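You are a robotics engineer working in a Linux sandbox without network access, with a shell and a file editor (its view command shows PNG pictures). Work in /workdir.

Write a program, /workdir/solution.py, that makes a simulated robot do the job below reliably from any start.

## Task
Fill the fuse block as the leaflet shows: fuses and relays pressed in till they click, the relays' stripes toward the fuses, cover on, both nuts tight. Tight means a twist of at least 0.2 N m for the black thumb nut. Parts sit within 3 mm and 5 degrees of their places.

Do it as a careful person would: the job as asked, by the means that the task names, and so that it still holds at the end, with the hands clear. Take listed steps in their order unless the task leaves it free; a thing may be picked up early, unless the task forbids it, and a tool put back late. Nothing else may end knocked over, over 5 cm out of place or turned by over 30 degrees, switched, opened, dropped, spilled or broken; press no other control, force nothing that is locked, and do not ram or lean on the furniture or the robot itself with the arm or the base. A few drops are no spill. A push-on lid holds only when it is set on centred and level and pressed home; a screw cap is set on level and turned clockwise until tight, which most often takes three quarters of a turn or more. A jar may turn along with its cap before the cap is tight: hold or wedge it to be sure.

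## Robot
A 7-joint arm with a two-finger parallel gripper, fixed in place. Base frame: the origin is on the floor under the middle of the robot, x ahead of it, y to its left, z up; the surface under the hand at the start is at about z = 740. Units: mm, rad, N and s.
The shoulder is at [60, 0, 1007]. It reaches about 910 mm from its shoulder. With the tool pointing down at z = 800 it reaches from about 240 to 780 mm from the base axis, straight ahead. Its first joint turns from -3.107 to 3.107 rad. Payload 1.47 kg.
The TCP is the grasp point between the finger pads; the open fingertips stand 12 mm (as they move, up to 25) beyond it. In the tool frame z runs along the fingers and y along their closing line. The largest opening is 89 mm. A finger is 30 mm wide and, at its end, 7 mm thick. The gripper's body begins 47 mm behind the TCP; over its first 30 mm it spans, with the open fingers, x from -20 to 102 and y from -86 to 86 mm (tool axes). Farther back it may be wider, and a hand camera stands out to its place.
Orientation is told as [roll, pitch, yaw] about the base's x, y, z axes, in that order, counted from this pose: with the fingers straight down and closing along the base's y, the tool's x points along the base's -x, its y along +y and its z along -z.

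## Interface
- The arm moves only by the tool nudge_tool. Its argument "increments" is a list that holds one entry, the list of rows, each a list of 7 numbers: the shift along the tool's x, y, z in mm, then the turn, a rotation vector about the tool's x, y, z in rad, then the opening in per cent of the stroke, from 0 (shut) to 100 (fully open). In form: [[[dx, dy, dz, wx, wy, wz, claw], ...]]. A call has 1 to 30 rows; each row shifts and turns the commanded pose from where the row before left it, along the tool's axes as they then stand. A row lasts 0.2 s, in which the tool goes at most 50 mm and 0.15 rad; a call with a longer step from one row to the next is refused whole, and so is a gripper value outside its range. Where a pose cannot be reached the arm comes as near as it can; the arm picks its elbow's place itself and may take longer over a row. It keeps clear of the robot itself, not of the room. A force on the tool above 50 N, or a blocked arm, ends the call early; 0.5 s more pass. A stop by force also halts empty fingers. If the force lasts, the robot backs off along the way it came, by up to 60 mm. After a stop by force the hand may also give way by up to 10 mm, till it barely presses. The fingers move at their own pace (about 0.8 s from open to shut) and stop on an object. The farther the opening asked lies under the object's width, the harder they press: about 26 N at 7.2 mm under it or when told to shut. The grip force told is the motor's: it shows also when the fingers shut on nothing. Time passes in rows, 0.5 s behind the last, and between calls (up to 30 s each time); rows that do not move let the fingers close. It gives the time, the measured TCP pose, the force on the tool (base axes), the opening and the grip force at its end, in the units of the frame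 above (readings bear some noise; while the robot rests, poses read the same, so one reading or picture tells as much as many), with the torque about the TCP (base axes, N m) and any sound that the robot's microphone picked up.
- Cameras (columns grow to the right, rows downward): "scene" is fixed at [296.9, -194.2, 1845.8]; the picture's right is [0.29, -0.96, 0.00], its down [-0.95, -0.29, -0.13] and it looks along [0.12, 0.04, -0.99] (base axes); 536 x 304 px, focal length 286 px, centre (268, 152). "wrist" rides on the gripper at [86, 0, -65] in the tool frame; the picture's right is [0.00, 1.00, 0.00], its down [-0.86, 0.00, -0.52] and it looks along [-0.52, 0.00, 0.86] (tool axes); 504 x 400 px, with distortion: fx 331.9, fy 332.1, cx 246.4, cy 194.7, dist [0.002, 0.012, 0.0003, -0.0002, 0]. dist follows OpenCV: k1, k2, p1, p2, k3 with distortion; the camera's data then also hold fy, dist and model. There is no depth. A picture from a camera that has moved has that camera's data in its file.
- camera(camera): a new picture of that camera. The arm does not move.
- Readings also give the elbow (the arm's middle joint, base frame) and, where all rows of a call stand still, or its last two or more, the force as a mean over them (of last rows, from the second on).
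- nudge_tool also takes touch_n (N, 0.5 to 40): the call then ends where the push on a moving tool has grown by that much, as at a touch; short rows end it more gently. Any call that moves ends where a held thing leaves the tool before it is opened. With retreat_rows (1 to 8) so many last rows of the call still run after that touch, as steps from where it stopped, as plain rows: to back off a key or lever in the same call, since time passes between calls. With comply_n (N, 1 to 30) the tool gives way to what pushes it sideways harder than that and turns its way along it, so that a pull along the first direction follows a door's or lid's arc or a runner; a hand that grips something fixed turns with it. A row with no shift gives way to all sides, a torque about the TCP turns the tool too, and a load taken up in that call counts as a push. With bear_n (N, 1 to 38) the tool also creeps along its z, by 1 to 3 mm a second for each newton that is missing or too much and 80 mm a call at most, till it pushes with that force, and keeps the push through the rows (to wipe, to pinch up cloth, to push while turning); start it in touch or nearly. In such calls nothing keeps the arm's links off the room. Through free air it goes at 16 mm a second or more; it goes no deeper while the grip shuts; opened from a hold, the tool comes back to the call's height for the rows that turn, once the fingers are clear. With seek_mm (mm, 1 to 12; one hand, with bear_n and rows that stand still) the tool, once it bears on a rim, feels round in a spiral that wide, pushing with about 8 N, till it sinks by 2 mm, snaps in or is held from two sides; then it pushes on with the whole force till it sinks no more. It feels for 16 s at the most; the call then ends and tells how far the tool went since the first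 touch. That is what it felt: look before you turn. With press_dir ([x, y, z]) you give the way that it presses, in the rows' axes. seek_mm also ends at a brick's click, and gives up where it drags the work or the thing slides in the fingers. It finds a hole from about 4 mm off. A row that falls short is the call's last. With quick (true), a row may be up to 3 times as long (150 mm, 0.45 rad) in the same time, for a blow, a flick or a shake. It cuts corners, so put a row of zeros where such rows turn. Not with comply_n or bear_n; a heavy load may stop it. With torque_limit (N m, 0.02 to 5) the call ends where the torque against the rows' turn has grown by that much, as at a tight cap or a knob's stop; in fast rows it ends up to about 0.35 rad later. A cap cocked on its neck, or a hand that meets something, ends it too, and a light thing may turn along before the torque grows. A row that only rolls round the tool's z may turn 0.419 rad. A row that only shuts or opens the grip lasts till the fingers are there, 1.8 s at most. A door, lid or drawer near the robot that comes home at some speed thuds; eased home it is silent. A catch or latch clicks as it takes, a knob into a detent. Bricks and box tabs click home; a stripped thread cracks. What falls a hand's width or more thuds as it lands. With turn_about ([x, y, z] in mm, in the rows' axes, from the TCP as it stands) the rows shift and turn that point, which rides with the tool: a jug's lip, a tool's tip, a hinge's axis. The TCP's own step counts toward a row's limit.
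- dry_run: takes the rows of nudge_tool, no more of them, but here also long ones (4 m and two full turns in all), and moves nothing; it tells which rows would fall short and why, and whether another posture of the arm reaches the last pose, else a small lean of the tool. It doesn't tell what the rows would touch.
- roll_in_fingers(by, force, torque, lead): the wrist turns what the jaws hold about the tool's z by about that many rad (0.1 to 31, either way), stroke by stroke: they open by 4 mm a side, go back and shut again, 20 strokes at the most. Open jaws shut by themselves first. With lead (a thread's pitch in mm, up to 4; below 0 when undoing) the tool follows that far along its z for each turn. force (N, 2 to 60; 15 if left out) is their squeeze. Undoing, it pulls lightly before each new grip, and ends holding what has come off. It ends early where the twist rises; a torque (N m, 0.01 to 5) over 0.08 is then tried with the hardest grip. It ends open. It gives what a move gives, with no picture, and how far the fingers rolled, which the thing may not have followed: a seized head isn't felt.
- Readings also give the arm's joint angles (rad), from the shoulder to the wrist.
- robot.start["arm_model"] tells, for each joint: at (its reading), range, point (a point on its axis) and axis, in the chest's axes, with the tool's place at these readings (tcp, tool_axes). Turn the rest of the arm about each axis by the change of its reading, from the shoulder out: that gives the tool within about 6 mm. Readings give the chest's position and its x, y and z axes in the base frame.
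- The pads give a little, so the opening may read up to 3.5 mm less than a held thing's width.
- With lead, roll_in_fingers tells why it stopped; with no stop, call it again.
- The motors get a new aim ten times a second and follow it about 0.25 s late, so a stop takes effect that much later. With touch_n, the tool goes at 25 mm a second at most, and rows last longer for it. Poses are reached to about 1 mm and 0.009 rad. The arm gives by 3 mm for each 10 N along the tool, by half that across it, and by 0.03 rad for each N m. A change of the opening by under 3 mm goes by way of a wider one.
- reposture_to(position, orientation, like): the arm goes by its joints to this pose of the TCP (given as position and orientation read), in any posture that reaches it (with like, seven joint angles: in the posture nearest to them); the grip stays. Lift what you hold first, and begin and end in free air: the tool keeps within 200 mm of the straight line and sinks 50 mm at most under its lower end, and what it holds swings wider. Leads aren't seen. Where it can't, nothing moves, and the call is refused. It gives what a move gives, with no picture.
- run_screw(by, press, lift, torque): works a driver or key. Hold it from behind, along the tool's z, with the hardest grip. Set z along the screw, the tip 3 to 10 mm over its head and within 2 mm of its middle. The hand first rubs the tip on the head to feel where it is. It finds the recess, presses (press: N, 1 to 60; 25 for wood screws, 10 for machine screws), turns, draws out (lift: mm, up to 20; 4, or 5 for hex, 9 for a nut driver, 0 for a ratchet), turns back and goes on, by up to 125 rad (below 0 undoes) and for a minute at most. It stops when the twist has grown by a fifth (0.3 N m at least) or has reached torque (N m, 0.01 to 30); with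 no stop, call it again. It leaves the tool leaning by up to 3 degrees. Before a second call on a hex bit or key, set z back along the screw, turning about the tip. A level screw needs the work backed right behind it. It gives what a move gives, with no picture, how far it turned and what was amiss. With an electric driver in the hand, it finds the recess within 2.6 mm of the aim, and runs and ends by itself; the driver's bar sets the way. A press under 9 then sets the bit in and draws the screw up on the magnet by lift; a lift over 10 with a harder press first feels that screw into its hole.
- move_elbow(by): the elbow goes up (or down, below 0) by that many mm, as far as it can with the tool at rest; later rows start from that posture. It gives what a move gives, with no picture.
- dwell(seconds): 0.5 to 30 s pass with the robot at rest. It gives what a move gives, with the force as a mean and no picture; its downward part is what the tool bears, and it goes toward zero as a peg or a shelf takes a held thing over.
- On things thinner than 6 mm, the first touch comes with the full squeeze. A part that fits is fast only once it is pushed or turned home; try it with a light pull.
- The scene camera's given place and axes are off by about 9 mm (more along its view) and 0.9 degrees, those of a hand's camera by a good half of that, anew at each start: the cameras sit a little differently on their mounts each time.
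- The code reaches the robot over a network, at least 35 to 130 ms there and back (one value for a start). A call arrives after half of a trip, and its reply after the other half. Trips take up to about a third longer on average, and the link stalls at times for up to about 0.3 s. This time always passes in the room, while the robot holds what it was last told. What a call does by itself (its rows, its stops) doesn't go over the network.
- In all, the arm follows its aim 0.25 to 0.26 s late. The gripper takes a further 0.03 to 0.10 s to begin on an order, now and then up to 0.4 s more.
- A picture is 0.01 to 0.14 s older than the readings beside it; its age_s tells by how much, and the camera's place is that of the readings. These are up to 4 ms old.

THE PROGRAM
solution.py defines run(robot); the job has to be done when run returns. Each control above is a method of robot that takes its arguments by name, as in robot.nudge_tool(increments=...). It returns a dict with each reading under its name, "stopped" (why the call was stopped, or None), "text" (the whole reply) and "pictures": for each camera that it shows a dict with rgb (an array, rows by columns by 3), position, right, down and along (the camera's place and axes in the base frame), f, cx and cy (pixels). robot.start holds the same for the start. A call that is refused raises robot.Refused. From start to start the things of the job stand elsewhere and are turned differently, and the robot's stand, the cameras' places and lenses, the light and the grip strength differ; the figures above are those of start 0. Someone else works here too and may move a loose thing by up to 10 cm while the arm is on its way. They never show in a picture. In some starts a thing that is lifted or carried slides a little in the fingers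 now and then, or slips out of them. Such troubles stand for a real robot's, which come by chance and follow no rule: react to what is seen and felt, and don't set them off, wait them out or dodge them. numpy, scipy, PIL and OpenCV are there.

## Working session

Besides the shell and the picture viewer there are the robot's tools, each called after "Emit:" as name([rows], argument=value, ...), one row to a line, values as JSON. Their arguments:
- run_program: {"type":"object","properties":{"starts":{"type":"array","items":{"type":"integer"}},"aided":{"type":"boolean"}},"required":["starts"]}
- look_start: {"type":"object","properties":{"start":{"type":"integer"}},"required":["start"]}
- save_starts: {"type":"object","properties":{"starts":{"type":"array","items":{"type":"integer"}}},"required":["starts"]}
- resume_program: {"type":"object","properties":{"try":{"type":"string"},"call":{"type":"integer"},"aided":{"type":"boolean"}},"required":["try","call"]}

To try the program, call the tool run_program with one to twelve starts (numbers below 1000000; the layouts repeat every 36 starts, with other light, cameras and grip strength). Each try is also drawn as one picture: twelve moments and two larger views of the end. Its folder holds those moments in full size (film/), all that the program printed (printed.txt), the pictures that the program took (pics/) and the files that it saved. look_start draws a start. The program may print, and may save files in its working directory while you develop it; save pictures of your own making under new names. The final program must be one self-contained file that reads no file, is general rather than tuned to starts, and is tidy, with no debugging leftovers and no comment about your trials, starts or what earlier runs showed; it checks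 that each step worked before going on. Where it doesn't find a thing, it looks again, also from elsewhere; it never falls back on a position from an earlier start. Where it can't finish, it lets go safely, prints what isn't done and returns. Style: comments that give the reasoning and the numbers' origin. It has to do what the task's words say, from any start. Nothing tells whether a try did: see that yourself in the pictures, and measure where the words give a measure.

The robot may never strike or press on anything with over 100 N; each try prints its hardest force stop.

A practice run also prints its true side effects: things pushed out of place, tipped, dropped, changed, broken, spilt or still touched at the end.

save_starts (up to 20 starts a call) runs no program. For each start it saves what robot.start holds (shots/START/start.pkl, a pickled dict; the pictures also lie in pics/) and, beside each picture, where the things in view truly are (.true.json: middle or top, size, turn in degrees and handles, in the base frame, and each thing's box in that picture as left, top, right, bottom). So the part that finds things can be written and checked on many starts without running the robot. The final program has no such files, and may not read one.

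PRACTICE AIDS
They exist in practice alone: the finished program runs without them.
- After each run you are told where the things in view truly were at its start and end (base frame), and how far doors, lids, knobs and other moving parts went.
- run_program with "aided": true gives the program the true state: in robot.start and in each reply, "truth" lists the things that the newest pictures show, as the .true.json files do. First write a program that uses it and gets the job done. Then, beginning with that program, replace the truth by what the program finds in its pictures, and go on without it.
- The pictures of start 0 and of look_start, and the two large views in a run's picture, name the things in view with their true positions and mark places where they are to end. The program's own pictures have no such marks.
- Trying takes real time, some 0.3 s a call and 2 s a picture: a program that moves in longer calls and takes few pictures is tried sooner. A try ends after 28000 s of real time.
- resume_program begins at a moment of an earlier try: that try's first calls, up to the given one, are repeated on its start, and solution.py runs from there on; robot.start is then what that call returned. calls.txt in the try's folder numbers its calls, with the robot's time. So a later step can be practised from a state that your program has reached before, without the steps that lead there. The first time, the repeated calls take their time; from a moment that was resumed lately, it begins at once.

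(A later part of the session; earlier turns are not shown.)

Emit:
run_program(starts=[107,108,130,127,123,111,120,122,124,129,131,142], aided=true)

```text
start 107: the program ran to its end; ended at 2262 s after 1513 calls; force stops 0; side effects: none; picture: runs/036_start107/film.png
truly, at the start (base frame, mm): clear cover middle [648.0, 174.0, 763.0], turned -95.0 degrees; black relay middle [684.0, -36.0, 760.0], turned -41.0 degrees; blue relay middle [710.0, -524.0, 760.0], turned 75.0 degrees; black relay middle [584.0, -548.0, 760.0], turned -104.0 degrees; white relay middle [655.0, -360.0, 754.0], turned -138.0 degrees; green blade fuse middle [697.0, -94.0, 744.0], turned -75.0 degrees; yellow blade fuse middle [453.0, -141.0, 744.0], turned -75.0 degrees; red blade fuse middle [665.0, -256.0, 744.0], turned -159.0 degrees; orange blade fuse middle [512.0, -242.0, 753.0], turned 1.0 degrees; blue blade fuse middle [696.0, -329.0, 744.0], turned 160.0 degrees; yellow blade fuse middle [788.0, -419.0, 744.0], turned -164.0 degrees; orange blade fuse middle [394.0, -316.0, 744.0], turned 15.0 degrees; green blade fuse middle [309.0, -352.0, 744.0], turned -70.0 degrees; black thumb nut middle [409.0, 254.0, 747.0], turned -95.0 degrees; black thumb nut middle [497.0, 111.0, 747.0], turned 39.0 degrees
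truly, at the end (base frame, mm): clear cover middle [570.0, -121.0, 805.0], turned 90.0 degrees; black relay middle [597.0, -57.0, 782.0], turned -90.0 degrees; blue relay middle [597.0, -99.0, 782.0], turned -90.0 degrees; black relay middle [597.0, -141.0, 782.0], turned -90.0 degrees; white relay middle [597.0, -183.0, 782.0], turned -90.0 degrees; green blade fuse middle [544.0, -50.0, 778.0], turned 90.0 degrees; yellow blade fuse middle [543.0, -70.0, 778.0], turned 90.0 degrees; red blade fuse middle [544.0, -90.0, 778.0], turned 90.0 degrees; orange blade fuse middle [543.0, -110.0, 779.0], turned 90.0 degrees; blue blade fuse middle [543.0, -130.0, 778.0], turned 90.0 degrees; yellow blade fuse middle [544.0, -150.0, 778.0], turned 90.0 degrees; orange blade fuse middle [544.0, -170.0, 778.0], turned 90.0 degrees; green blade fuse middle [544.0, -190.0, 778.0], turned -90.0 degrees; black thumb nut middle [570.0, -216.0, 817.0], turned 156.0 degrees; black thumb nut middle [570.0, -24.0, 817.0], turned -11.0 degrees
relay K3: it slipped out of the fingers
fuse F8: it slipped out of the fingers
All parts clicked, the cover is on and both nuts are tight.

start 108: the program ran to its end; ended at 2105 s after 1343 calls; force stops 0; side effects: none; picture: runs/036_start108/film.png
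truly, at the start (base frame, mm): clear cover middle [622.0, 191.0, 763.0], turned -58.0 degrees; black relay middle [367.0, -161.0, 760.0], turned -112.0 degrees; blue relay middle [440.0, -515.0, 754.0], turned -49.0 degrees; black relay middle [421.0, -327.0, 754.0], turned -92.0 degrees; white relay middle [374.0, -296.0, 760.0], turned 109.0 degrees; green blade fuse middle [673.0, -154.0, 744.0], turned 65.0 degrees; yellow blade fuse middle [350.0, -357.0, 744.0], turned 171.0 degrees; red blade fuse middle [717.0, -352.0, 744.0], turned -82.0 degrees; orange blade fuse middle [735.0, -297.0, 744.0], turned 24.0 degrees; blue blade fuse middle [471.0, -268.0, 744.0], turned 32.0 degrees; yellow blade fuse middle [673.0, -454.0, 744.0], turned 86.0 degrees; orange blade fuse middle [496.0, -172.0, 749.0], turned 0.0 degrees; green blade fuse middle [661.0, -228.0, 744.0], turned 147.0 degrees; black thumb nut middle [402.0, -81.0, 747.0], turned -126.0 degrees; black thumb nut middle [397.0, 77.0, 747.0], turned -104.0 degrees; leaflet middle [851.0, -21.0, 873.0], turned -87.0 degrees
truly, at the end (base frame, mm): clear cover middle [571.0, -120.0, 805.0], turned -90.0 degrees; blue relay middle [597.0, -99.0, 782.0], turned -90.0 degrees; black relay middle [597.0, -141.0, 782.0], turned -90.0 degrees; white relay middle [597.0, -183.0, 782.0], turned -90.0 degrees; yellow blade fuse middle [543.0, -70.0, 778.0], turned 90.0 degrees; red blade fuse middle [543.0, -90.0, 778.0], turned 90.0 degrees; orange blade fuse middle [544.0, -170.0, 778.0], turned 90.0 degrees; blue blade fuse middle [543.0, -130.0, 778.0], turned 90.0 degrees; yellow blade fuse middle [543.0, -150.0, 779.0], turned 90.0 degrees; orange blade fuse middle [543.0, -110.0, 778.0], turned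 90.0 degrees; green blade fuse middle [544.0, -190.0, 778.0], turned 90.0 degrees; black thumb nut middle [570.0, -216.0, 817.0], turned 177.0 degrees
fuse F5: something is in the hand's way
All parts clicked, the cover is on and both nuts are tight.

start 130: the program ran to its end; ended at 1982 s after 1238 calls; force stops 0; side effects: none; picture: runs/036_start130/film.png
truly, at the start (base frame, mm): clear cover middle [529.0, 355.0, 763.0], turned -108.0 degrees; black relay middle [443.0, -44.0, 760.0], turned -132.0 degrees; blue relay middle [431.0, -217.0, 754.0], turned 164.0 degrees; black relay middle [513.0, -432.0, 760.0], turned 168.0 degrees; white relay middle [670.0, -264.0, 760.0], turned -173.0 degrees; green blade fuse middle [502.0, -379.0, 744.0], turned -106.0 degrees; yellow blade fuse middle [808.0, -232.0, 744.0], turned 124.0 degrees; red blade fuse middle [364.0, -195.0, 744.0], turned 67.0 degrees; orange blade fuse middle [501.0, 7.0, 750.0], turned 0.0 degrees; blue blade fuse middle [396.0, -258.0, 744.0], turned -84.0 degrees; yellow blade fuse middle [392.0, -106.0, 744.0], turned -95.0 degrees; orange blade fuse middle [430.0, 31.0, 744.0], turned 10.0 degrees; green blade fuse middle [626.0, -110.0, 751.0], turned 90.0 degrees; black thumb nut middle [374.0, -37.0, 747.0], turned -31.0 degrees; black thumb nut middle [676.0, 47.0, 747.0], turned -90.0 degrees
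truly, at the end (base frame, mm): clear cover middle [570.0, 30.0, 805.0], turned -90.0 degrees; black relay middle [597.0, 93.0, 782.0], turned -90.0 degrees; blue relay middle [597.0, 51.0, 782.0], turned -90.0 degrees; black relay middle [597.0, 9.0, 782.0], turned -90.0 degrees; white relay middle [597.0, -33.0, 782.0], turned -90.0 degrees; green blade fuse middle [543.0, -40.0, 779.0], turned 90.0 degrees; yellow blade fuse middle [543.0, 0.0, 778.0], turned 90.0 degrees; red blade fuse middle [543.0, 60.0, 779.0], turned 90.0 degrees; orange blade fuse middle [544.0, 40.0, 778.0], turned 90.0 degrees; blue blade fuse middle [544.0, 20.0, 778.0], turned 90.0 degrees; yellow blade fuse middle [544.0, 80.0, 778.0], turned 90.0 degrees; orange blade fuse middle [544.0, -20.0, 778.0], turned 90.0 degrees; green blade fuse middle [544.0, 100.0, 779.0], turned 90.0 degrees; black thumb nut middle [570.0, -66.0, 817.0], turned -98.0 degrees; black thumb nut middle [570.0, 126.0, 817.0], turned 36.0 degrees
fuse F1: the fingers missed the green fuse
All parts clicked, the cover is on and both nuts are tight.

start 127: the program ran to its end; ended at 2259 s after 1392 calls; force stops 0; side effects: none; picture: runs/036_start127/film.png
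truly, at the start (base frame, mm): clear cover middle [370.0, 422.0, 763.0], turned 86.0 degrees; black relay middle [505.0, -138.0, 754.0], turned -169.0 degrees; blue relay middle [729.0, -84.0, 760.0], turned 30.0 degrees; black relay middle [388.0, 138.0, 760.0], turned -167.0 degrees; white relay middle [752.0, 237.0, 760.0], turned 0.0 degrees; green blade fuse middle [504.0, 30.0, 744.0], turned 172.0 degrees; yellow blade fuse middle [729.0, 125.0, 744.0], turned 96.0 degrees; red blade fuse middle [479.0, 228.0, 744.0], turned 59.0 degrees; orange blade fuse middle [612.0, -153.0, 744.0], turned 46.0 degrees; blue blade fuse middle [406.0, -40.0, 744.0], turned -145.0 degrees; yellow blade fuse middle [747.0, 6.0, 744.0], turned -153.0 degrees; orange blade fuse middle [691.0, -58.0, 744.0], turned 21.0 degrees; green blade fuse middle [498.0, 330.0, 744.0], turned -34.0 degrees; black thumb nut middle [600.0, 483.0, 747.0], turned 131.0 degrees; black thumb nut middle [482.0, 453.0, 747.0], turned -1.0 degrees
truly, at the end (base frame, mm): clear cover middle [621.0, 281.0, 805.0], turned 90.0 degrees; black relay middle [647.0, 259.0, 782.0], turned -90.0 degrees; blue relay middle [647.0, 301.0, 782.0], turned -90.0 degrees; black relay middle [647.0, 343.0, 782.0], turned -90.0 degrees; white relay middle [647.0, 217.0, 782.0], turned -90.0 degrees; green blade fuse middle [593.0, 210.0, 779.0], turned 90.0 degrees; yellow blade fuse middle [594.0, 330.0, 778.0], turned 90.0 degrees; red blade fuse middle [593.0, 310.0, 779.0], turned 90.0 degrees; orange blade fuse middle [594.0, 230.0, 778.0], turned 90.0 degrees; blue blade fuse middle [594.0, 270.0, 778.0], turned 90.0 degrees; yellow blade fuse middle [594.0, 250.0, 778.0], turned 90.0 degrees;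 orange blade fuse middle [594.0, 290.0, 778.0], turned 90.0 degrees; green blade fuse middle [594.0, 350.0, 778.0], turned 90.0 degrees; black thumb nut middle [620.0, 376.0, 817.0], turned 109.0 degrees; black thumb nut middle [620.0, 184.0, 817.0], turned -74.0 degrees
relay K3: it slipped out of the fingers
fuse F2: the fingers missed the yellow fuse
All parts clicked, the cover is on and both nuts are tight.

start 123: the program ran to its end; ended at 1962 s after 1212 calls; force stops 0; side effects: none; picture: runs/036_start123/film.png
truly, at the start (base frame, mm): clear cover middle [596.0, 513.0, 763.0], turned 72.0 degrees; black relay middle [627.0, -21.0, 758.0], turned -36.0 degrees; blue relay middle [569.0, -288.0, 760.0], turned -64.0 degrees; black relay middle [369.0, -176.0, 760.0], turned 33.0 degrees; white relay middle [443.0, 62.0, 760.0], turned 9.0 degrees; green blade fuse middle [434.0, -15.0, 744.0], turned -14.0 degrees; yellow blade fuse middle [380.0, 146.0, 744.0], turned 177.0 degrees; red blade fuse middle [413.0, -326.0, 744.0], turned -10.0 degrees; orange blade fuse middle [691.0, -20.0, 744.0], turned -78.0 degrees; blue blade fuse middle [752.0, -86.0, 744.0], turned 78.0 degrees; yellow blade fuse middle [437.0, -205.0, 744.0], turned 65.0 degrees; orange blade fuse middle [468.0, -64.0, 744.0], turned -34.0 degrees; green blade fuse middle [497.0, 91.0, 750.0], turned 0.0 degrees; black thumb nut middle [490.0, 351.0, 747.0], turned -67.0 degrees; black thumb nut middle [670.0, 78.0, 747.0], turned 128.0 degrees
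truly, at the end (base frame, mm): clear cover middle [570.0, 130.0, 805.0], turned 90.0 degrees; black relay middle [597.0, 193.0, 782.0], turned -90.0 degrees; blue relay middle [597.0, 151.0, 782.0], turned -90.0 degrees; black relay middle [597.0, 109.0, 782.0], turned -90.0 degrees; white relay middle [597.0, 67.0, 782.0], turned -90.0 degrees; green blade fuse middle [544.0, 60.0, 778.0], turned 90.0 degrees; yellow blade fuse middle [544.0, 180.0, 778.0], turned -90.0 degrees; red blade fuse middle [544.0, 160.0, 778.0], turned -90.0 degrees; orange blade fuse middle [544.0, 140.0, 778.0], turned 90.0 degrees; blue blade fuse middle [543.0, 120.0, 779.0], turned 90.0 degrees; yellow blade fuse middle [543.0, 100.0, 779.0], turned 90.0 degrees; orange blade fuse middle [543.0, 80.0, 779.0], turned 90.0 degrees; green blade fuse middle [544.0, 200.0, 778.0], turned 90.0 degrees; black thumb nut middle [570.0, 34.0, 817.0], turned -149.0 degrees; black thumb nut middle [570.0, 226.0, 817.0], turned 164.0 degrees
All parts clicked, the cover is on and both nuts are tight.

start 111: the program ran to its end; ended at 1981 s after 1217 calls; force stops 0; side effects: none; picture: runs/036_start111/film.png
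truly, at the start (base frame, mm): clear cover middle [548.0, 383.0, 763.0], turned -57.0 degrees; black relay middle [444.0, -19.0, 760.0], turned 137.0 degrees; blue relay middle [708.0, -333.0, 760.0], turned 55.0 degrees; black relay middle [322.0, -185.0, 760.0], turned 139.0 degrees; white relay middle [427.0, -183.0, 760.0], turned 159.0 degrees; green blade fuse middle [381.0, -251.0, 744.0], turned -73.0 degrees; yellow blade fuse middle [583.0, -119.0, 749.0], turned -90.0 degrees; red blade fuse middle [462.0, -341.0, 744.0], turned 64.0 degrees; orange blade fuse middle [451.0, -248.0, 744.0], turned 19.0 degrees; blue blade fuse middle [645.0, -397.0, 744.0], turned 163.0 degrees; yellow blade fuse middle [496.0, -395.0, 744.0], turned 79.0 degrees; orange blade fuse middle [664.0, -192.0, 744.0], turned -120.0 degrees; green blade fuse middle [341.0, -77.0, 744.0], turned -180.0 degrees; black thumb nut middle [659.0, -36.0, 747.0], turned -37.0 degrees; black thumb nut middle [442.0, 136.0, 747.0], turned 75.0 degrees
truly, at the end (base frame, mm): clear cover middle [570.0, 30.0, 805.0], turned -90.0 degrees; black relay middle [597.0, 93.0, 782.0], turned -90.0 degrees; blue relay middle [597.0, 51.0, 782.0], turned -90.0 degrees; black relay middle [597.0, 9.0, 782.0], turned -90.0 degrees; white relay middle [597.0, -33.0, 782.0], turned -90.0 degrees; green blade fuse middle [543.0, -40.0, 778.0], turned 90.0 degrees; yellow blade fuse middle [543.0, 80.0, 779.0], turned -90.0 degrees; red blade fuse middle [543.0, 60.0, 778.0], turned -90.0 degrees; orange blade fuse middle [543.0, -20.0, 779.0], turned 90.0 degrees; blue blade fuse middle [543.0, 20.0, 778.0], turned 90.0 degrees; yellow blade fuse middle [543.0, 0.0, 778.0], turned 90.0 degrees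; orange blade fuse middle [544.0, 40.0, 778.0], turned 90.0 degrees; green blade fuse middle [544.0, 100.0, 778.0], turned 90.0 degrees; black thumb nut middle [570.0, 126.0, 817.0], turned 106.0 degrees; black thumb nut middle [570.0, -66.0, 817.0], turned 31.0 degrees
the cover: it slipped out of the fingers
All parts clicked, the cover is on and both nuts are tight.

start 120: the program ran to its end; ended at 2097 s after 1255 calls; force stops 0; side effects: none; picture: runs/036_start120/film.png
truly, at the start (base frame, mm): clear cover middle [589.0, 192.0, 763.0], turned -93.0 degrees; black relay middle [645.0, -206.0, 760.0], turned -131.0 degrees; blue relay middle [698.0, -289.0, 760.0], turned -160.0 degrees; black relay middle [669.0, -515.0, 760.0], turned -150.0 degrees; white relay middle [633.0, -398.0, 760.0], turned 134.0 degrees; green blade fuse middle [422.0, -50.0, 744.0], turned 110.0 degrees; yellow blade fuse middle [610.0, -525.0, 744.0], turned 19.0 degrees; red blade fuse middle [424.0, -303.0, 744.0], turned 158.0 degrees; orange blade fuse middle [346.0, -241.0, 744.0], turned -177.0 degrees; blue blade fuse middle [578.0, -217.0, 749.0], turned 91.0 degrees; yellow blade fuse middle [696.0, -132.0, 744.0], turned -4.0 degrees; orange blade fuse middle [367.0, -167.0, 744.0], turned 156.0 degrees; green blade fuse middle [452.0, -215.0, 744.0], turned -78.0 degrees; black thumb nut middle [428.0, 66.0, 747.0], turned -149.0 degrees; black thumb nut middle [369.0, 4.0, 747.0], turned 120.0 degrees
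truly, at the end (base frame, mm): clear cover middle [570.0, -69.0, 805.0], turned 90.0 degrees; black relay middle [597.0, -7.0, 782.0], turned -90.0 degrees; blue relay middle [597.0, -49.0, 782.0], turned -90.0 degrees; black relay middle [597.0, -91.0, 782.0], turned -90.0 degrees; white relay middle [597.0, -133.0, 782.0], turned -90.0 degrees; green blade fuse middle [543.0, 0.0, 778.0], turned 90.0 degrees; yellow blade fuse middle [544.0, -100.0, 778.0], turned 90.0 degrees; red blade fuse middle [544.0, -40.0, 778.0], turned 90.0 degrees; orange blade fuse middle [543.0, -120.0, 778.0], turned 90.0 degrees; blue blade fuse middle [544.0, -80.0, 778.0], turned 90.0 degrees; yellow blade fuse middle [544.0, -20.0, 778.0], turned 90.0 degrees; orange blade fuse middle [544.0, -60.0, 778.0], turned 90.0 degrees; green blade fuse middle [544.0, -140.0, 778.0], turned 90.0 degrees; black thumb nut middle [570.0, 26.0, 817.0], turned 172.0 degrees; black thumb nut middle [570.0, -166.0, 817.0], turned 106.0 degrees
All parts clicked, the cover is on and both nuts are tight.

start 122: the program ran to its end; ended at 2160 s after 1383 calls; force stops 0; side effects: none; picture: runs/036_start122/film.png
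truly, at the start (base frame, mm): clear cover middle [535.0, 55.0, 763.0], turned 125.0 degrees; black relay middle [450.0, -440.0, 760.0], turned 15.0 degrees; blue relay middle [371.0, -276.0, 760.0], turned 143.0 degrees; black relay middle [337.0, -486.0, 760.0], turned -86.0 degrees; white relay middle [689.0, -183.0, 754.0], turned 167.0 degrees; green blade fuse middle [409.0, -570.0, 744.0], turned -104.0 degrees; yellow blade fuse middle [441.0, -351.0, 744.0], turned -23.0 degrees; red blade fuse middle [506.0, -415.0, 749.0], turned 80.0 degrees; orange blade fuse middle [605.0, -670.0, 744.0], turned 173.0 degrees; blue blade fuse middle [693.0, -476.0, 744.0], turned -95.0 degrees; yellow blade fuse middle [670.0, -320.0, 744.0], turned -65.0 degrees; orange blade fuse middle [491.0, -271.0, 747.0], turned 25.0 degrees; green blade fuse middle [349.0, -413.0, 744.0], turned 157.0 degrees; black thumb nut middle [335.0, -185.0, 747.0], turned 6.0 degrees; black thumb nut middle [380.0, -187.0, 747.0], turned -88.0 degrees
truly, at the end (base frame, mm): clear cover middle [569.0, -271.0, 805.0], turned 90.0 degrees; black relay middle [597.0, -207.0, 782.0], turned -90.0 degrees; blue relay middle [597.0, -249.0, 782.0], turned -90.0 degrees; black relay middle [597.0, -291.0, 782.0], turned -90.0 degrees; white relay middle [597.0, -333.0, 782.0], turned -90.0 degrees; green blade fuse middle [543.0, -340.0, 778.0], turned -90.0 degrees; yellow blade fuse middle [544.0, -300.0, 778.0], turned -90.0 degrees; red blade fuse middle [543.0, -240.0, 778.0], turned -90.0 degrees; orange blade fuse middle [544.0, -320.0, 778.0], turned -90.0 degrees; blue blade fuse middle [544.0, -280.0, 778.0], turned -90.0 degrees; yellow blade fuse middle [543.0, -220.0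, 778.0], turned -90.0 degrees; orange blade fuse middle [543.0, -260.0, 779.0], turned -90.0 degrees; green blade fuse middle [543.0, -200.0, 778.0], turned -90.0 degrees; black thumb nut middle [570.0, -366.0, 817.0], turned -44.0 degrees; black thumb nut middle [570.0, -174.0, 817.0], turned -94.0 degrees
All parts clicked, the cover is on and both nuts are tight.

start 124: the program ran to its end; ended at 2266 s after 1383 calls; force stops 0; side effects: none; picture: runs/036_start124/film.png
truly, at the start (base frame, mm): clear cover middle [469.0, 224.0, 763.0], turned 54.0 degrees; black relay middle [638.0, -266.0, 760.0], turned -29.0 degrees; blue relay middle [763.0, -464.0, 760.0], turned -46.0 degrees; black relay middle [668.0, -128.0, 760.0], turned 166.0 degrees; white relay middle [456.0, -64.0, 760.0], turned 172.0 degrees; green blade fuse middle [418.0, 22.0, 744.0], turned -3.0 degrees; yellow blade fuse middle [618.0, 53.0, 744.0], turned 68.0 degrees; red blade fuse middle [465.0, -177.0, 744.0], turned -66.0 degrees; orange blade fuse middle [406.0, -290.0, 744.0], turned 22.0 degrees; blue blade fuse middle [532.0, -260.0, 751.0], turned 90.0 degrees; yellow blade fuse middle [675.0, -331.0, 744.0], turned 1.0 degrees; orange blade fuse middle [683.0, -395.0, 744.0], turned 171.0 degrees; green blade fuse middle [418.0, -497.0, 744.0], turned 83.0 degrees; black thumb nut middle [645.0, 82.0, 747.0], turned 138.0 degrees; black thumb nut middle [688.0, 18.0, 747.0], turned -75.0 degrees
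truly, at the end (base frame, mm): clear cover middle [569.0, -120.0, 805.0], turned -90.0 degrees; black relay middle [597.0, -141.0, 782.0], turned -90.0 degrees; blue relay middle [597.0, -99.0, 782.0], turned -90.0 degrees; black relay middle [597.0, -57.0, 782.0], turned -90.0 degrees; white relay middle [597.0, -183.0, 782.0], turned -90.0 degrees; green blade fuse middle [544.0, -50.0, 778.0], turned 90.0 degrees; yellow blade fuse middle [543.0, -70.0, 779.0], turned 90.0 degrees; red blade fuse middle [544.0, -90.0, 778.0], turned 90.0 degrees; orange blade fuse middle [543.0, -110.0, 779.0], turned 90.0 degrees; blue blade fuse middle [544.0, -130.0, 778.0], turned 90.0 degrees; yellow blade fuse middle [544.0, -150.0, 778.0], turned 90.0 degrees; orange blade fuse middle [544.0, -170.0, 778.0], turned 90.0 degrees; green blade fuse middle [544.0, -190.0, 778.0], turned 90.0 degrees; black thumb nut middle [570.0, -216.0, 817.0], turned 58.0 degrees; black thumb nut middle [570.0, -24.0, 817.0], turned -144.0 degrees
fuse F2: the fingers missed the yellow fuse
All parts clicked, the cover is on and both nuts are tight.

start 129: the program ran to its end; ended at 1895 s after 1241 calls; force stops 0; side effects: none; picture: runs/036_start129/film.png
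truly, at the start (base frame, mm): clear cover middle [648.0, 378.0, 763.0], turned 96.0 degrees; black relay middle [703.0, -337.0, 760.0], turned 19.0 degrees; blue relay middle [681.0, -125.0, 760.0], turned -72.0 degrees; black relay middle [459.0, -1.0, 760.0], turned 86.0 degrees; white relay middle [379.0, -12.0, 760.0], turned 138.0 degrees; green blade fuse middle [671.0, -195.0, 744.0], turned -39.0 degrees; yellow blade fuse middle [664.0, -20.0, 744.0], turned -149.0 degrees; red blade fuse middle [378.0, -287.0, 744.0], turned -123.0 degrees; orange blade fuse middle [630.0, -117.0, 748.0], turned 90.0 degrees; blue blade fuse middle [350.0, -202.0, 744.0], turned -124.0 degrees; yellow blade fuse middle [654.0, -261.0, 744.0], turned -83.0 degrees; orange blade fuse middle [416.0, -165.0, 744.0], turned -77.0 degrees; green blade fuse middle [398.0, 144.0, 744.0], turned 138.0 degrees; black thumb nut middle [316.0, 40.0, 747.0], turned -52.0 degrees; black thumb nut middle [342.0, 240.0, 747.0], turned 2.0 degrees
truly, at the end (base frame, mm): clear cover middle [570.0, 29.0, 805.0], turned 90.0 degrees; black relay middle [597.0, 9.0, 782.0], turned -90.0 degrees; blue relay middle [597.0, 51.0, 782.0], turned -90.0 degrees; black relay middle [597.0, 93.0, 782.0], turned -90.0 degrees; white relay middle [597.0, -33.0, 782.0], turned -90.0 degrees; green blade fuse middle [544.0, -40.0, 778.0], turned 90.0 degrees; yellow blade fuse middle [544.0, 80.0, 778.0], turned 90.0 degrees; red blade fuse middle [544.0, 60.0, 778.0], turned 90.0 degrees; orange blade fuse middle [543.0, 40.0, 778.0], turned 90.0 degrees; blue blade fuse middle [544.0, 20.0, 778.0], turned 90.0 degrees; yellow blade fuse middle [544.0, 0.0, 778.0], turned 90.0 degrees; orange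 blade fuse middle [543.0, -20.0, 778.0], turned 90.0 degrees; green blade fuse middle [543.0, 100.0, 779.0], turned 90.0 degrees; black thumb nut middle [570.0, 126.0, 817.0], turned -94.0 degrees; black thumb nut middle [570.0, -66.0, 817.0], turned -75.0 degrees
All parts clicked, the cover is on and both nuts are tight.

start 131: the program ran to its end; ended at 2091 s after 1214 calls; force stops 0; side effects: none; picture: runs/036_start131/film.png
truly, at the start (base frame, mm): clear cover middle [625.0, 400.0, 763.0], turned -63.0 degrees; black relay middle [672.0, -77.0, 760.0], turned -157.0 degrees; blue relay middle [683.0, -152.0, 760.0], turned 17.0 degrees; black relay middle [740.0, -278.0, 760.0], turned 63.0 degrees; white relay middle [648.0, -411.0, 760.0], turned -88.0 degrees; green blade fuse middle [653.0, -240.0, 744.0], turned 22.0 degrees; yellow blade fuse middle [405.0, 113.0, 744.0], turned 178.0 degrees; red blade fuse middle [367.0, -321.0, 744.0], turned -3.0 degrees; orange blade fuse middle [445.0, -91.0, 744.0], turned 8.0 degrees; blue blade fuse middle [442.0, -241.0, 744.0], turned -84.0 degrees; yellow blade fuse middle [681.0, 35.0, 744.0], turned 43.0 degrees; orange blade fuse middle [379.0, -1.0, 744.0], turned 178.0 degrees; green blade fuse middle [293.0, -322.0, 744.0], turned 48.0 degrees; black thumb nut middle [432.0, 280.0, 747.0], turned 17.0 degrees; black thumb nut middle [682.0, 141.0, 747.0], turned 123.0 degrees
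truly, at the end (base frame, mm): clear cover middle [571.0, 31.0, 805.0], turned -90.0 degrees; black relay middle [597.0, 93.0, 782.0], turned -90.0 degrees; blue relay middle [597.0, 51.0, 782.0], turned -90.0 degrees; black relay middle [597.0, 9.0, 782.0], turned -90.0 degrees; white relay middle [597.0, -33.0, 782.0], turned -90.0 degrees; green blade fuse middle [544.0, 100.0, 778.0], turned 90.0 degrees; yellow blade fuse middle [543.0, 0.0, 779.0], turned 90.0 degrees; red blade fuse middle [543.0, 60.0, 778.0], turned 90.0 degrees; orange blade fuse middle [543.0, 40.0, 779.0], turned 90.0 degrees; blue blade fuse middle [544.0, 20.0, 778.0], turned 90.0 degrees; yellow blade fuse middle [544.0, 80.0, 778.0], turned 90.0 degrees; orange blade fuse middle [543.0, -20.0, 778.0], turned 90.0 degrees; green blade fuse middle [543.0, -40.0, 778.0], turned 90.0 degrees; black thumb nut middle [570.0, -66.0, 817.0], turned -59.0 degrees; black thumb nut middle [570.0, 126.0, 817.0], turned 39.0 degrees
All parts clicked, the cover is on and both nuts are tight.

start 142: the program ran to its end; ended at 1791 s after 1125 calls; force stops 0; side effects: none; picture: runs/036_start142/film.png
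truly, at the start (base frame, mm): clear cover middle [584.0, 464.0, 763.0], turned -140.0 degrees; black relay middle [436.0, 80.0, 760.0], turned 126.0 degrees; blue relay middle [725.0, 27.0, 760.0], turned 27.0 degrees; black relay middle [572.0, 52.0, 768.0], turned -178.0 degrees; white relay middle [743.0, 77.0, 760.0], turned -5.0 degrees; green blade fuse middle [481.0, 225.0, 744.0], turned -65.0 degrees; yellow blade fuse middle [365.0, -36.0, 744.0], turned 11.0 degrees; red blade fuse middle [549.0, -254.0, 744.0], turned -98.0 degrees; orange blade fuse middle [519.0, -15.0, 744.0], turned -39.0 degrees; blue blade fuse middle [656.0, -269.0, 744.0], turned -101.0 degrees; yellow blade fuse middle [638.0, -221.0, 744.0], turned -135.0 degrees; orange blade fuse middle [743.0, -102.0, 744.0], turned -144.0 degrees; green blade fuse middle [463.0, -4.0, 744.0], turned 122.0 degrees; black thumb nut middle [742.0, 170.0, 747.0], turned -160.0 degrees; black thumb nut middle [494.0, 137.0, 747.0], turned 17.0 degrees
truly, at the end (base frame, mm): clear cover middle [620.0, 180.0, 805.0], turned -90.0 degrees; black relay middle [647.0, 159.0, 782.0], turned -90.0 degrees; blue relay middle [647.0, 201.0, 782.0], turned -90.0 degrees; black relay middle [647.0, 243.0, 782.0], turned -90.0 degrees; white relay middle [647.0, 117.0, 782.0], turned -90.0 degrees; green blade fuse middle [594.0, 250.0, 779.0], turned 90.0 degrees; yellow blade fuse middle [594.0, 230.0, 778.0], turned 90.0 degrees; red blade fuse middle [594.0, 210.0, 778.0], turned 90.0 degrees; orange blade fuse middle [593.0, 190.0, 779.0], turned 90.0 degrees; blue blade fuse middle [594.0, 170.0, 778.0], turned 90.0 degrees; yellow blade fuse middle [594.0, 150.0, 778.0], turned 90.0 degrees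; orange blade fuse middle [594.0, 130.0, 778.0], turned 90.0 degrees; green blade fuse middle [593.0, 110.0, 778.0], turned 90.0 degrees; black thumb nut middle [620.0, 276.0, 817.0], turned 74.0 degrees; black thumb nut middle [620.0, 84.0, 817.0], turned -37.0 degrees
All parts clicked, the cover is on and both nuts are tight.
```

View /workdir/runs/036_start108/film.png

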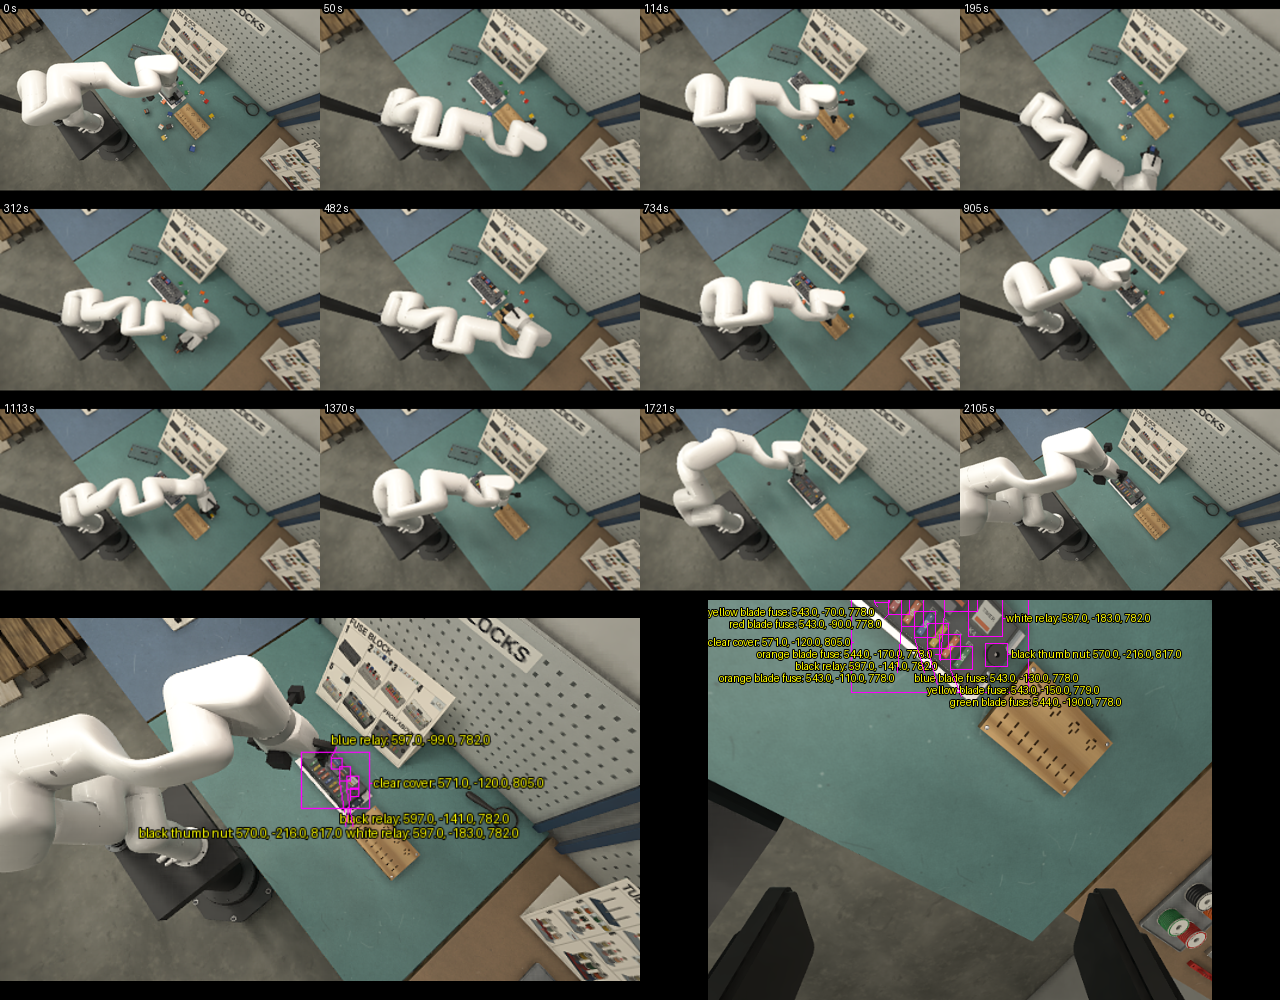

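```bash
cd /workdir; cat tmp/pl_a.txt | grep -c . ; grep -i none tmp/pl_a.txt; for d in runs/036_*; do echo "## $d"; grep -E "TROUBLE|CUT|LOST|survey.*\{|search|shove|SWING|NONE|REFUSED" $d/trace.txt | cut -c1-170; grep "home?" $d/trace.txt | awk '{printf "%s ", $NF}'; echo; done
```

```text
48
## runs/036_start107
 390   TROUBLE it slipped out of the fingers
1127   TROUBLE it slipped out of the fingers
1133  measure #157+2 green fuse LOST [ 521.5 -308.4  764.6] {'green fuse': -1}
1142 search [ 521.5 -308.4  764.6] 
-0.3 -0.0 0.2 0.1 -0.4 -0.1 -0.0 -0.2 -0.5 -0.3 -0.4 0.9 -0.4 -0.1 -0.1 0.3 
## runs/036_start108
 894   TROUBLE something is in the hand's way
-0.0 0.1 0.2 0.1 -0.1 0.2 0.2 0.1 -0.2 -0.1 0.2 -0.3 -0.2 0.8 -0.4 -0.2 
## runs/036_start111
 666  plan shove 0 [1. 0. 0.] 100.0 
1227   TROUBLE it slipped out of the fingers
0.2 0.1 0.0 0.1 0.2 0.4 0.1 0.2 -0.2 0.5 0.3 -0.1 -0.4 -0.2 0.8 -0.3 
## runs/036_start120
 943  plan shove 0 [ 1. -0.  0.] 100.0 
1061     REFUSED [-0.9  1.2 -0.1  0.6  0.5  1.2  1.8] [-0.9  0.8  0.   1.2  0.   1.6  0. ] it found no way there; nothing moved
1061     REFUSED [-0.9  1.2 -0.1  0.6  0.5  1.2  1.8] [-0.9  1.  -0.   0.9  0.3  1.4  0.9] it found no way there; nothing moved
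0.2 0.1 0.3 0.2 -0.3 0.2 0.2 0.3 -0.1 -0.1 -0.1 -0.1 0.0 0.1 0.2 -0.1 
## runs/036_start122
1126  plan shove 57 [-1.  0.  0.] 100.0 
0.4 0.4 0.2 0.4 0.1 0.4 0.3 0.2 0.2 -0.1 0.0 0.7 -0.2 -0.1 -0.1 0.0 
## runs/036_start123
0.2 0.2 0.2 0.1 0.1 0.3 0.4 0.4 -0.2 0.5 0.0 0.0 0.5 0.4 0.4 -0.2 
## runs/036_start124
 584   TROUBLE the fingers missed the yellow fuse
 868  plan shove 43 [-1. -0.  0.] 60.0 
0.1 0.6 0.4 0.6 0.2 0.2 0.3 0.2 0.1 1.2 0.2 0.8 0.2 0.1 0.1 -0.0 
## runs/036_start127
 464   TROUBLE it slipped out of the fingers
 473  measure #43+2 black relay LOST [648.1 259.  790.3] {'black relay': -1}
 487 search [648.1 259.  790.3] {'black relay': -1}
 754   TROUBLE the fingers missed the yellow fuse
 762  measure #92+2 yellow fuse LOST [729.2 131.5 744.7] {'yellow fuse': -1}
 771 search [729.2 131.5 744.7] 
 986     REFUSED [-0.4 -0.1  0.   2.9  0.  -0.5 -0. ] [-0.4  0.2 -0.   2.3  0.3  0.4  0.4] it found no way there; nothing moved
1210     REFUSED [ 0.3 -0.   0.1  2.9  0.9 -0.5 -0.4] [0.  0.1 0.1 2.4 0.8 0.2 0.1] it found no way there; nothing moved
0.5 0.4 0.5 0.4 0.3 0.3 0.4 0.5 0.0 -0.1 1.1 0.1 0.1 0.0 0.0 1.5 
## runs/036_start129
0.2 0.2 0.2 -0.1 -0.0 0.3 0.1 0.1 1.1 -0.1 -0.2 0.4 -0.0 -0.2 0.3 -0.0 
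## runs/036_start130
 306     REFUSED [-0.6 -0.1 -0.4  2.7 -1.6 -0.4  1. ] [-0.6  0.2 -0.4  2.1 -0.9  0.4  0.8] it found no way there; nothing moved
 468   TROUBLE the fingers missed the green fuse
0.2 0.6 0.6 0.3 0.3 0.6 0.5 0.4 1.3 0.1 0.9 0.3 0.2 0.1 0.1 0.8 
## runs/036_start131
0.2 0.2 0.3 0.3 0.2 0.3 0.3 0.2 0.2 -0.0 -0.0 0.5 -0.1 0.5 -0.0 0.1 
## runs/036_start142
 758     REFUSED [ 0.2 -0.1  0.1  2.9  0.8 -0.6 -0.4] [-0.2  0.3  0.1  2.2  0.7  0.4  0.2] it found no way there; nothing moved
 909     REFUSED [-0.5 -0.  -0.   2.7  0.  -0.5 -0. ] [-0.6  0.3 -0.   2.1  0.3  0.5  0.4] it found no way there; nothing moved
0.2 0.3 0.2 -0.0 0.3 0.4 0.1 0.2 0.9 -0.2 -0.1 0.7 -0.3 -0.2 -0.1 -0.1 
```

```bash
cd /workdir; for s in 108 124 127 130 107 111; do echo "## $s"; grep -B9 -A7 TROUBLE runs/036_start$s/trace.txt | cut -c1-190; done; tail -22 runs/036_start108/trace.txt | cut -c1-190
```

```text
## 108
 860   hold #100  true-held [ 0.3 -1.1  0.2] tilt 0
 863     touch4 [0.7 0.  8.9]   
 873     seek [-0.   0.2  1.4]    it sank and bears again, or is held from t
 876     touch3 [-0.   1.2  1.4]   
 878     touch17 [ 0.8  0.3 -0. ]  snap 
 879 == fuse F5 t=929
 885  measure #101+2 blue fuse [ 475.9 -266.1  745. ] d [ 0.1 -0.4  0. ] zax 0.00 g0.90 
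 886  plan table w29 -12>-12 A83 c0.9 [ 412.6 -247.2  745. ]
 894     touch5 [-0.7  0.6 10.1]   
 894   TROUBLE something is in the hand's way
 894   recover gap 35.9 [ 472.  -267.5  780.1]
 901  measure #104+2 blue fuse [ 476.  -265.8  745. ] d [0.1 0.3 0. ] zax 0.00 g0.88 
 903  plan table w34 rough 0>0 A36 c1.6 [ 412.6 -247.2  745. ]
 910     touch3 [ 0.2  0.1 -1. ]   
 911   pick #106 hover 0.75/1.00 e [1.2 0.1 0.7] gap 34.0
 917     touch2 [ 0.9 -0.   0.1]   
 924  measure #107+2 blue fuse [ 413.8 -248.3  745. ] d [ 1.2 -1.1  0. ] zax 0.00 g0.81 
## 124
 550   hold #58  true-held [-0.2 -0.3 -0.7] tilt 1
 557     touch4 [ 0.9 -0.5  7.1]   
 564     seek [-0.  -1.7  3. ]    it sank and bears again, or is held from t
 567     touch3 [1.5 0.1 3.7]   
 568     touch17 [ 1.9  0.  -0. ]  snap 
 570 == fuse F2 t=604
 574  measure #59+2 yellow fuse [614.5  58.  744.7] d [0. 0. 0.] zax 0.00 g0.92 
 576  plan table w29 0>0 A88 c0.7 [548.   98.8 744.7]
 583     touch3 [0.8 0.4 2.1]   
 584   TROUBLE the fingers missed the yellow fuse
 584   recover gap 36.2 [616.4  59.7 773.3]
 592  measure #62+2 yellow fuse [619.3  60.9 744.7] d [4.8 3.  0. ] zax -0.00 g0.88 
 593  plan table w34 rough 0>0 A36 c1.6 [548.   98.8 744.7]
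 598     touch3 [ 0.6  0.4 -0.9]   
 599   pick #64 hover 1.13/1.00 e [ 0.6 -0.5  0.3] gap 34.3
 604     touch2 [0.1 0.4 0.2]   
 610  measure #65+2 yellow fuse [547.5  98.2 744.7] d [-0.5 -0.6  0. ] zax -0.00 g0.78 
## 127
 404  plan table w28 38>-52 A347 c0.8 [ 462.3 -181.2  766.9]
 417     touch3 [-0.6  0.1  0.7] free  
 421   pick #37 hover 0.72/1.00 e [-0.6  0.2  0.7] gap 27.9 true-held [ 0.  -0.2 -0.3] tilt 90
 437   hold #38  true-held [-1.1 -1.3 -0.6] tilt 0
 443     touch2 [ 0.4  0.2 -0.6]   
 454  measure #39+2 black relay [ 462.4 -180.3  766.9] d [0.1 1.  0. ] zax 1.00 g0.98 
 455  plan place w28 0>0 A560 c0.3 [647.5 259.7 788.4]
 460     touch3 [0.  0.1 0.7] free  
 461   pick #42 hover 1.04/1.00 e [0.1 0.1 0.8] gap 28.0 true-held [ 0.7 -0.9 -0.9] tilt 0
 464   TROUBLE it slipped out of the fingers
 464   recover gap 0.0 [648.1 259.2 862.8]
 473  measure #43+2 black relay LOST [648.1 259.  790.3] {'black relay': -1}
 487 search [648.1 259.  790.3] {'black relay': -1}
 515 survey 
 522  measure #59+2 black relay [619.9  19.4 783.2] d [-0.1  0.2  0.4] zax 1.00 g0.94 
 522  plan place w28 0>0 A340 c0.7 [647.5 259.7 788.4]
 528     touch3 [-0.5  0.1  1.1] free  
--
 719   hold #88  true-held [ 0.5 -1.4 -0.7] tilt 0
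 726     touch4 [-0.3 -0.7  8.9]   
 732     seek [-1.4 -2.5  1.2]    it sank and bears again, or is held from t
 736     touch3 [ 1.2 -0.3  2.4]   
 737     touch17 [ 2.2  1.  -0.1]  snap 
 739 == fuse F2 t=688
 744  measure #89+2 yellow fuse [729.2 131.5 744.7] d [-0.2 -0.4  0. ] zax -0.00 g0.81 
 746  plan table w29 0>0 A198 c0.5 [ 470.3 -149.2  744.7]
 753     touch3 [0.4 0.1 0.3] free  
 754   TROUBLE the fingers missed the yellow fuse
 754   recover gap 36.1 [729.5 131.6 765.2]
 762  measure #92+2 yellow fuse LOST [729.2 131.5 744.7] {'yellow fuse': -1}
 771 search [729.2 131.5 744.7] 
 777  measure #98+2 yellow fuse [735.  215.3 744.7] d [-0.4 -0.   0. ] zax -0.00 g0.87 
 779  plan table w29 -25>-25 A72 c1.1 [ 470.3 -149.2  744.7]
 784     touch3 [ 0.2 -0.4 -1. ]   
 786   pick #101 hover 1.13/1.00 e [ 0.  -0.4  0.1] gap 29.7 true-held [-0.6 -1.  -0.7] tilt 90
## 130
 444   home? blue relay True 0.6
 448     touch3 [-0.1  0.1  0.6]   
 448   home? black relay True 0.6
 451     touch3 [-0.2  0.3  0.3]   
 451   home? white relay True 0.3
 452 == fuse F1 t=410
 458  measure #48+2 green fuse [ 631.  -108.4  751.8] d [ 0.1 -0.1 -0.4] zax 0.22 g0.87 
 459  plan table w29 -25>0 A66 c1.1 [ 396.  -368.9  744.6]
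 467     touch3 [-0.1 -0.8 -1.7]   
 468   TROUBLE the fingers missed the green fuse
 468   recover gap 35.9 [ 632.4 -118.7  775.1]
 476  measure #51+2 green fuse [ 672.8 -153.3  744.6] d [ 41.8 -44.9  -7.2] zax 0.00 g0.81 
 478  plan table w29 0>0 A198 c0.5 [ 396.  -368.9  744.6]
 486     touch3 [ 0.3 -0.1  0.2] free  
 488   pick #54 hover 1.23/1.00 e [ 0.3 -0.1  0.2] gap 29.0 true-held [-2.1  0.7 -0.9] tilt 90
 493   hold #55  true-held [-2.2 -1.  -0.3] tilt 90
 499     touch2 [0.1 0.4 0.2]   
## 107
 363     touch4 [-0.2 -0.1 10.3]   
 368     seek [-1.4  2.4  4.8]    it sank and bears again, or is held from t
 371     touch3 [ 0.5 -0.3  5.2]   
 372     touch27 [ 1.6 -0.1  2.8]  snap 
 373 == relay K3 t=271
 379  measure #38+2 black relay [ 585.2 -548.6  767.2] d [0.1 0.  0. ] zax 1.00 g0.99 
 380  plan table w28 12>12 A562 c0.4 [ 364.6 -454.9  767.2]
 385     touch3 [-0.   0.2 -0.2] free  
 388   pick #41 hover 0.76/1.00 e [ 0.1  0.1 -0.1] gap 27.8 true-held [-0.9 -1.2 -0.8] tilt 0
 390   TROUBLE it slipped out of the fingers
 390   recover gap 0.0 [ 480.5 -538.2  858.3]
 401  measure #42+2 black relay [ 456.9 -575.6  754.6] d [-24.9 -34.6   6. ] zax 0.00 g0.74 
 405  plan table w28 0>0 A580 c0.3 [ 356.6 -462.9  754.6]
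 413     touch3 [-0.3  0.2  0.3] free  
 415   pick #45 hover 0.73/1.00 e [-0.3  0.3  0.4] gap 28.2 true-held [0.3 0.5 0. ] tilt 90
 422   hold #46  true-held [-1.1 -1.   0.2] tilt 90
 425     touch2 [-0.1  0.8  0.1]   
--
1102     touch4 [0.2 0.3 6.9]   
1108     seek [-2.3  0.8  1.3]    it sank and bears again, or is held from t
1110     touch3 [ 1.8 -0.   1.7]   
1111     touch17 [ 2.5 -0.2 -0.2]  snap 
1112 == fuse F8 t=1491
1116  measure #153+2 green fuse [ 311.9 -357.6  745. ] d [0.4 0.4 0. ] zax -0.00 g0.96 
1116  plan slot w29 -38>52 A45 c1.7 [ 520.6 -307.   770.2]
1122     touch3 [ 0.6 -0.6 -1.2]   
1124   pick #156 hover 0.29/1.00 e [ 0.5 -0.5 -0.1] gap 29.2 true-held [-1.7 -1.   0.6] tilt 90
1127   TROUBLE it slipped out of the fingers
1127   recover gap 0.1 [ 521.4 -333.2  853.7]
1133  measure #157+2 green fuse LOST [ 521.5 -308.4  764.6] {'green fuse': -1}
1142 search [ 521.5 -308.4  764.6] 
1146  measure #163+2 green fuse [ 598.2 -302.1  761.9] d [-0.1 -0.3  0.3] zax -0.00 g0.87 
1148  plan table w29 0>0 A198 c0.4 [ 404.7 -262.9  745. ]
1152     touch3 [ 0.6 -0.1 -0.1] free  
1153   pick #166 hover 0.50/1.00 e [ 0.7 -0.2  0.1] gap 29.1 true-held [-2.3 -1.   0.3] tilt 90
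## 111
1207     touch3 [0.3 0.5 0.8]   
1207   home? orange fuse True 0.8
1211     touch3 [-0.6  0.3 -0.3]   
1211   home? green fuse True -0.3
1212 == the cover t=1445
1217  measure #140+2 grey cover [549.3 381.9 777.5] d [-0.1 -0.   0. ] zax 1.00 g0.87 
1217  plan place w14 0>0 A435 c0.4 [570.9  29.  819.5]
1223     touch3 [ 0.1 -0.3  0.6] free  
1225   pick #143 hover 1.10/1.00 e [-0.  -0.4  0.3] gap 14.0 true-held [ 2.2  0.6 -0.1] tilt 0
1227   TROUBLE it slipped out of the fingers
1227   recover gap 0.0 [555.6 373.3 870.9]
1235  measure #144+2 grey cover [557.3 383.4 777.5] d [ 1.7 10.  29. ] zax 1.00 g0.82 
1235  plan place w14 0>0 A435 c0.5 [570.9  29.  819.5]
1241     touch3 [0.6 0.3 0.4] free  
1243   pick #147 hover 1.16/1.00 e [ 0.6 -0.  -0. ] gap 14.0 true-held [-1.9 -1.1 -0.1] tilt 0
1248   hold #148  true-held [-2.4 -0.3 -0.5] tilt 0
1251     touch4 [ 0.3 -0.2  9.3]   
1285     touch4 [0.5 1.1 6.1]   
1290     seek [0.1 1.2 5.8]    it sank and bears again, or is held from t
1319     roll 12.008 None [0.5 2.1 4.8] 
1358     roll 12.008 None [-1.5  0.9  2.8] 
1414     roll 12.008 None [-0.6  1.3 -0.7] 
1431     roll 1.99 the twist at the wrist rose to the torque asked for [-1.1  1.4 -0.6] 
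1433     touch3 [ 0.4 -0.2 -0. ]   
1434 == the second nut t=1854
1437  measure #167+2 black nut [397.5  75.6 750.6] d [-0.  -0.3  0. ] zax 1.00 g0.90 
1439  plan place w26 0>0 A286 c0.4 [ 570.5 -217.1  820.6]
1444     touch3 [-0.4 -0.7  0. ] free  
1446   pick #170 hover 0.78/1.00 e [-0.4 -0.7  0.1] gap 25.3 true-held [ 0.  -0.9 -0.5] tilt 1
1451   hold #171  true-held [-0.2 -1.3 -0. ] tilt 1
1456     touch4 [-0.1  0.8  6.1]   
1461     seek [-0.6  1.2  5.7]    it sank and bears again, or is held from t
1480     roll 12.008 None [-0.9  1.3  4.1] 
1503     roll 12.008 None [-0.   0.6  1.6] 
1533     roll 12.008 None [-0.3  1.3  0.2] 
1567     roll 7.767 the twist at the wrist rose to the torque asked for [-0.4  1.3 -0.2] 
1570     touch3 [-0.4  0.5 -0.1]   
1571   recover gap 88.9 [ 569.7 -216.5  862.6]
1572 end t=2105 pics 172
```

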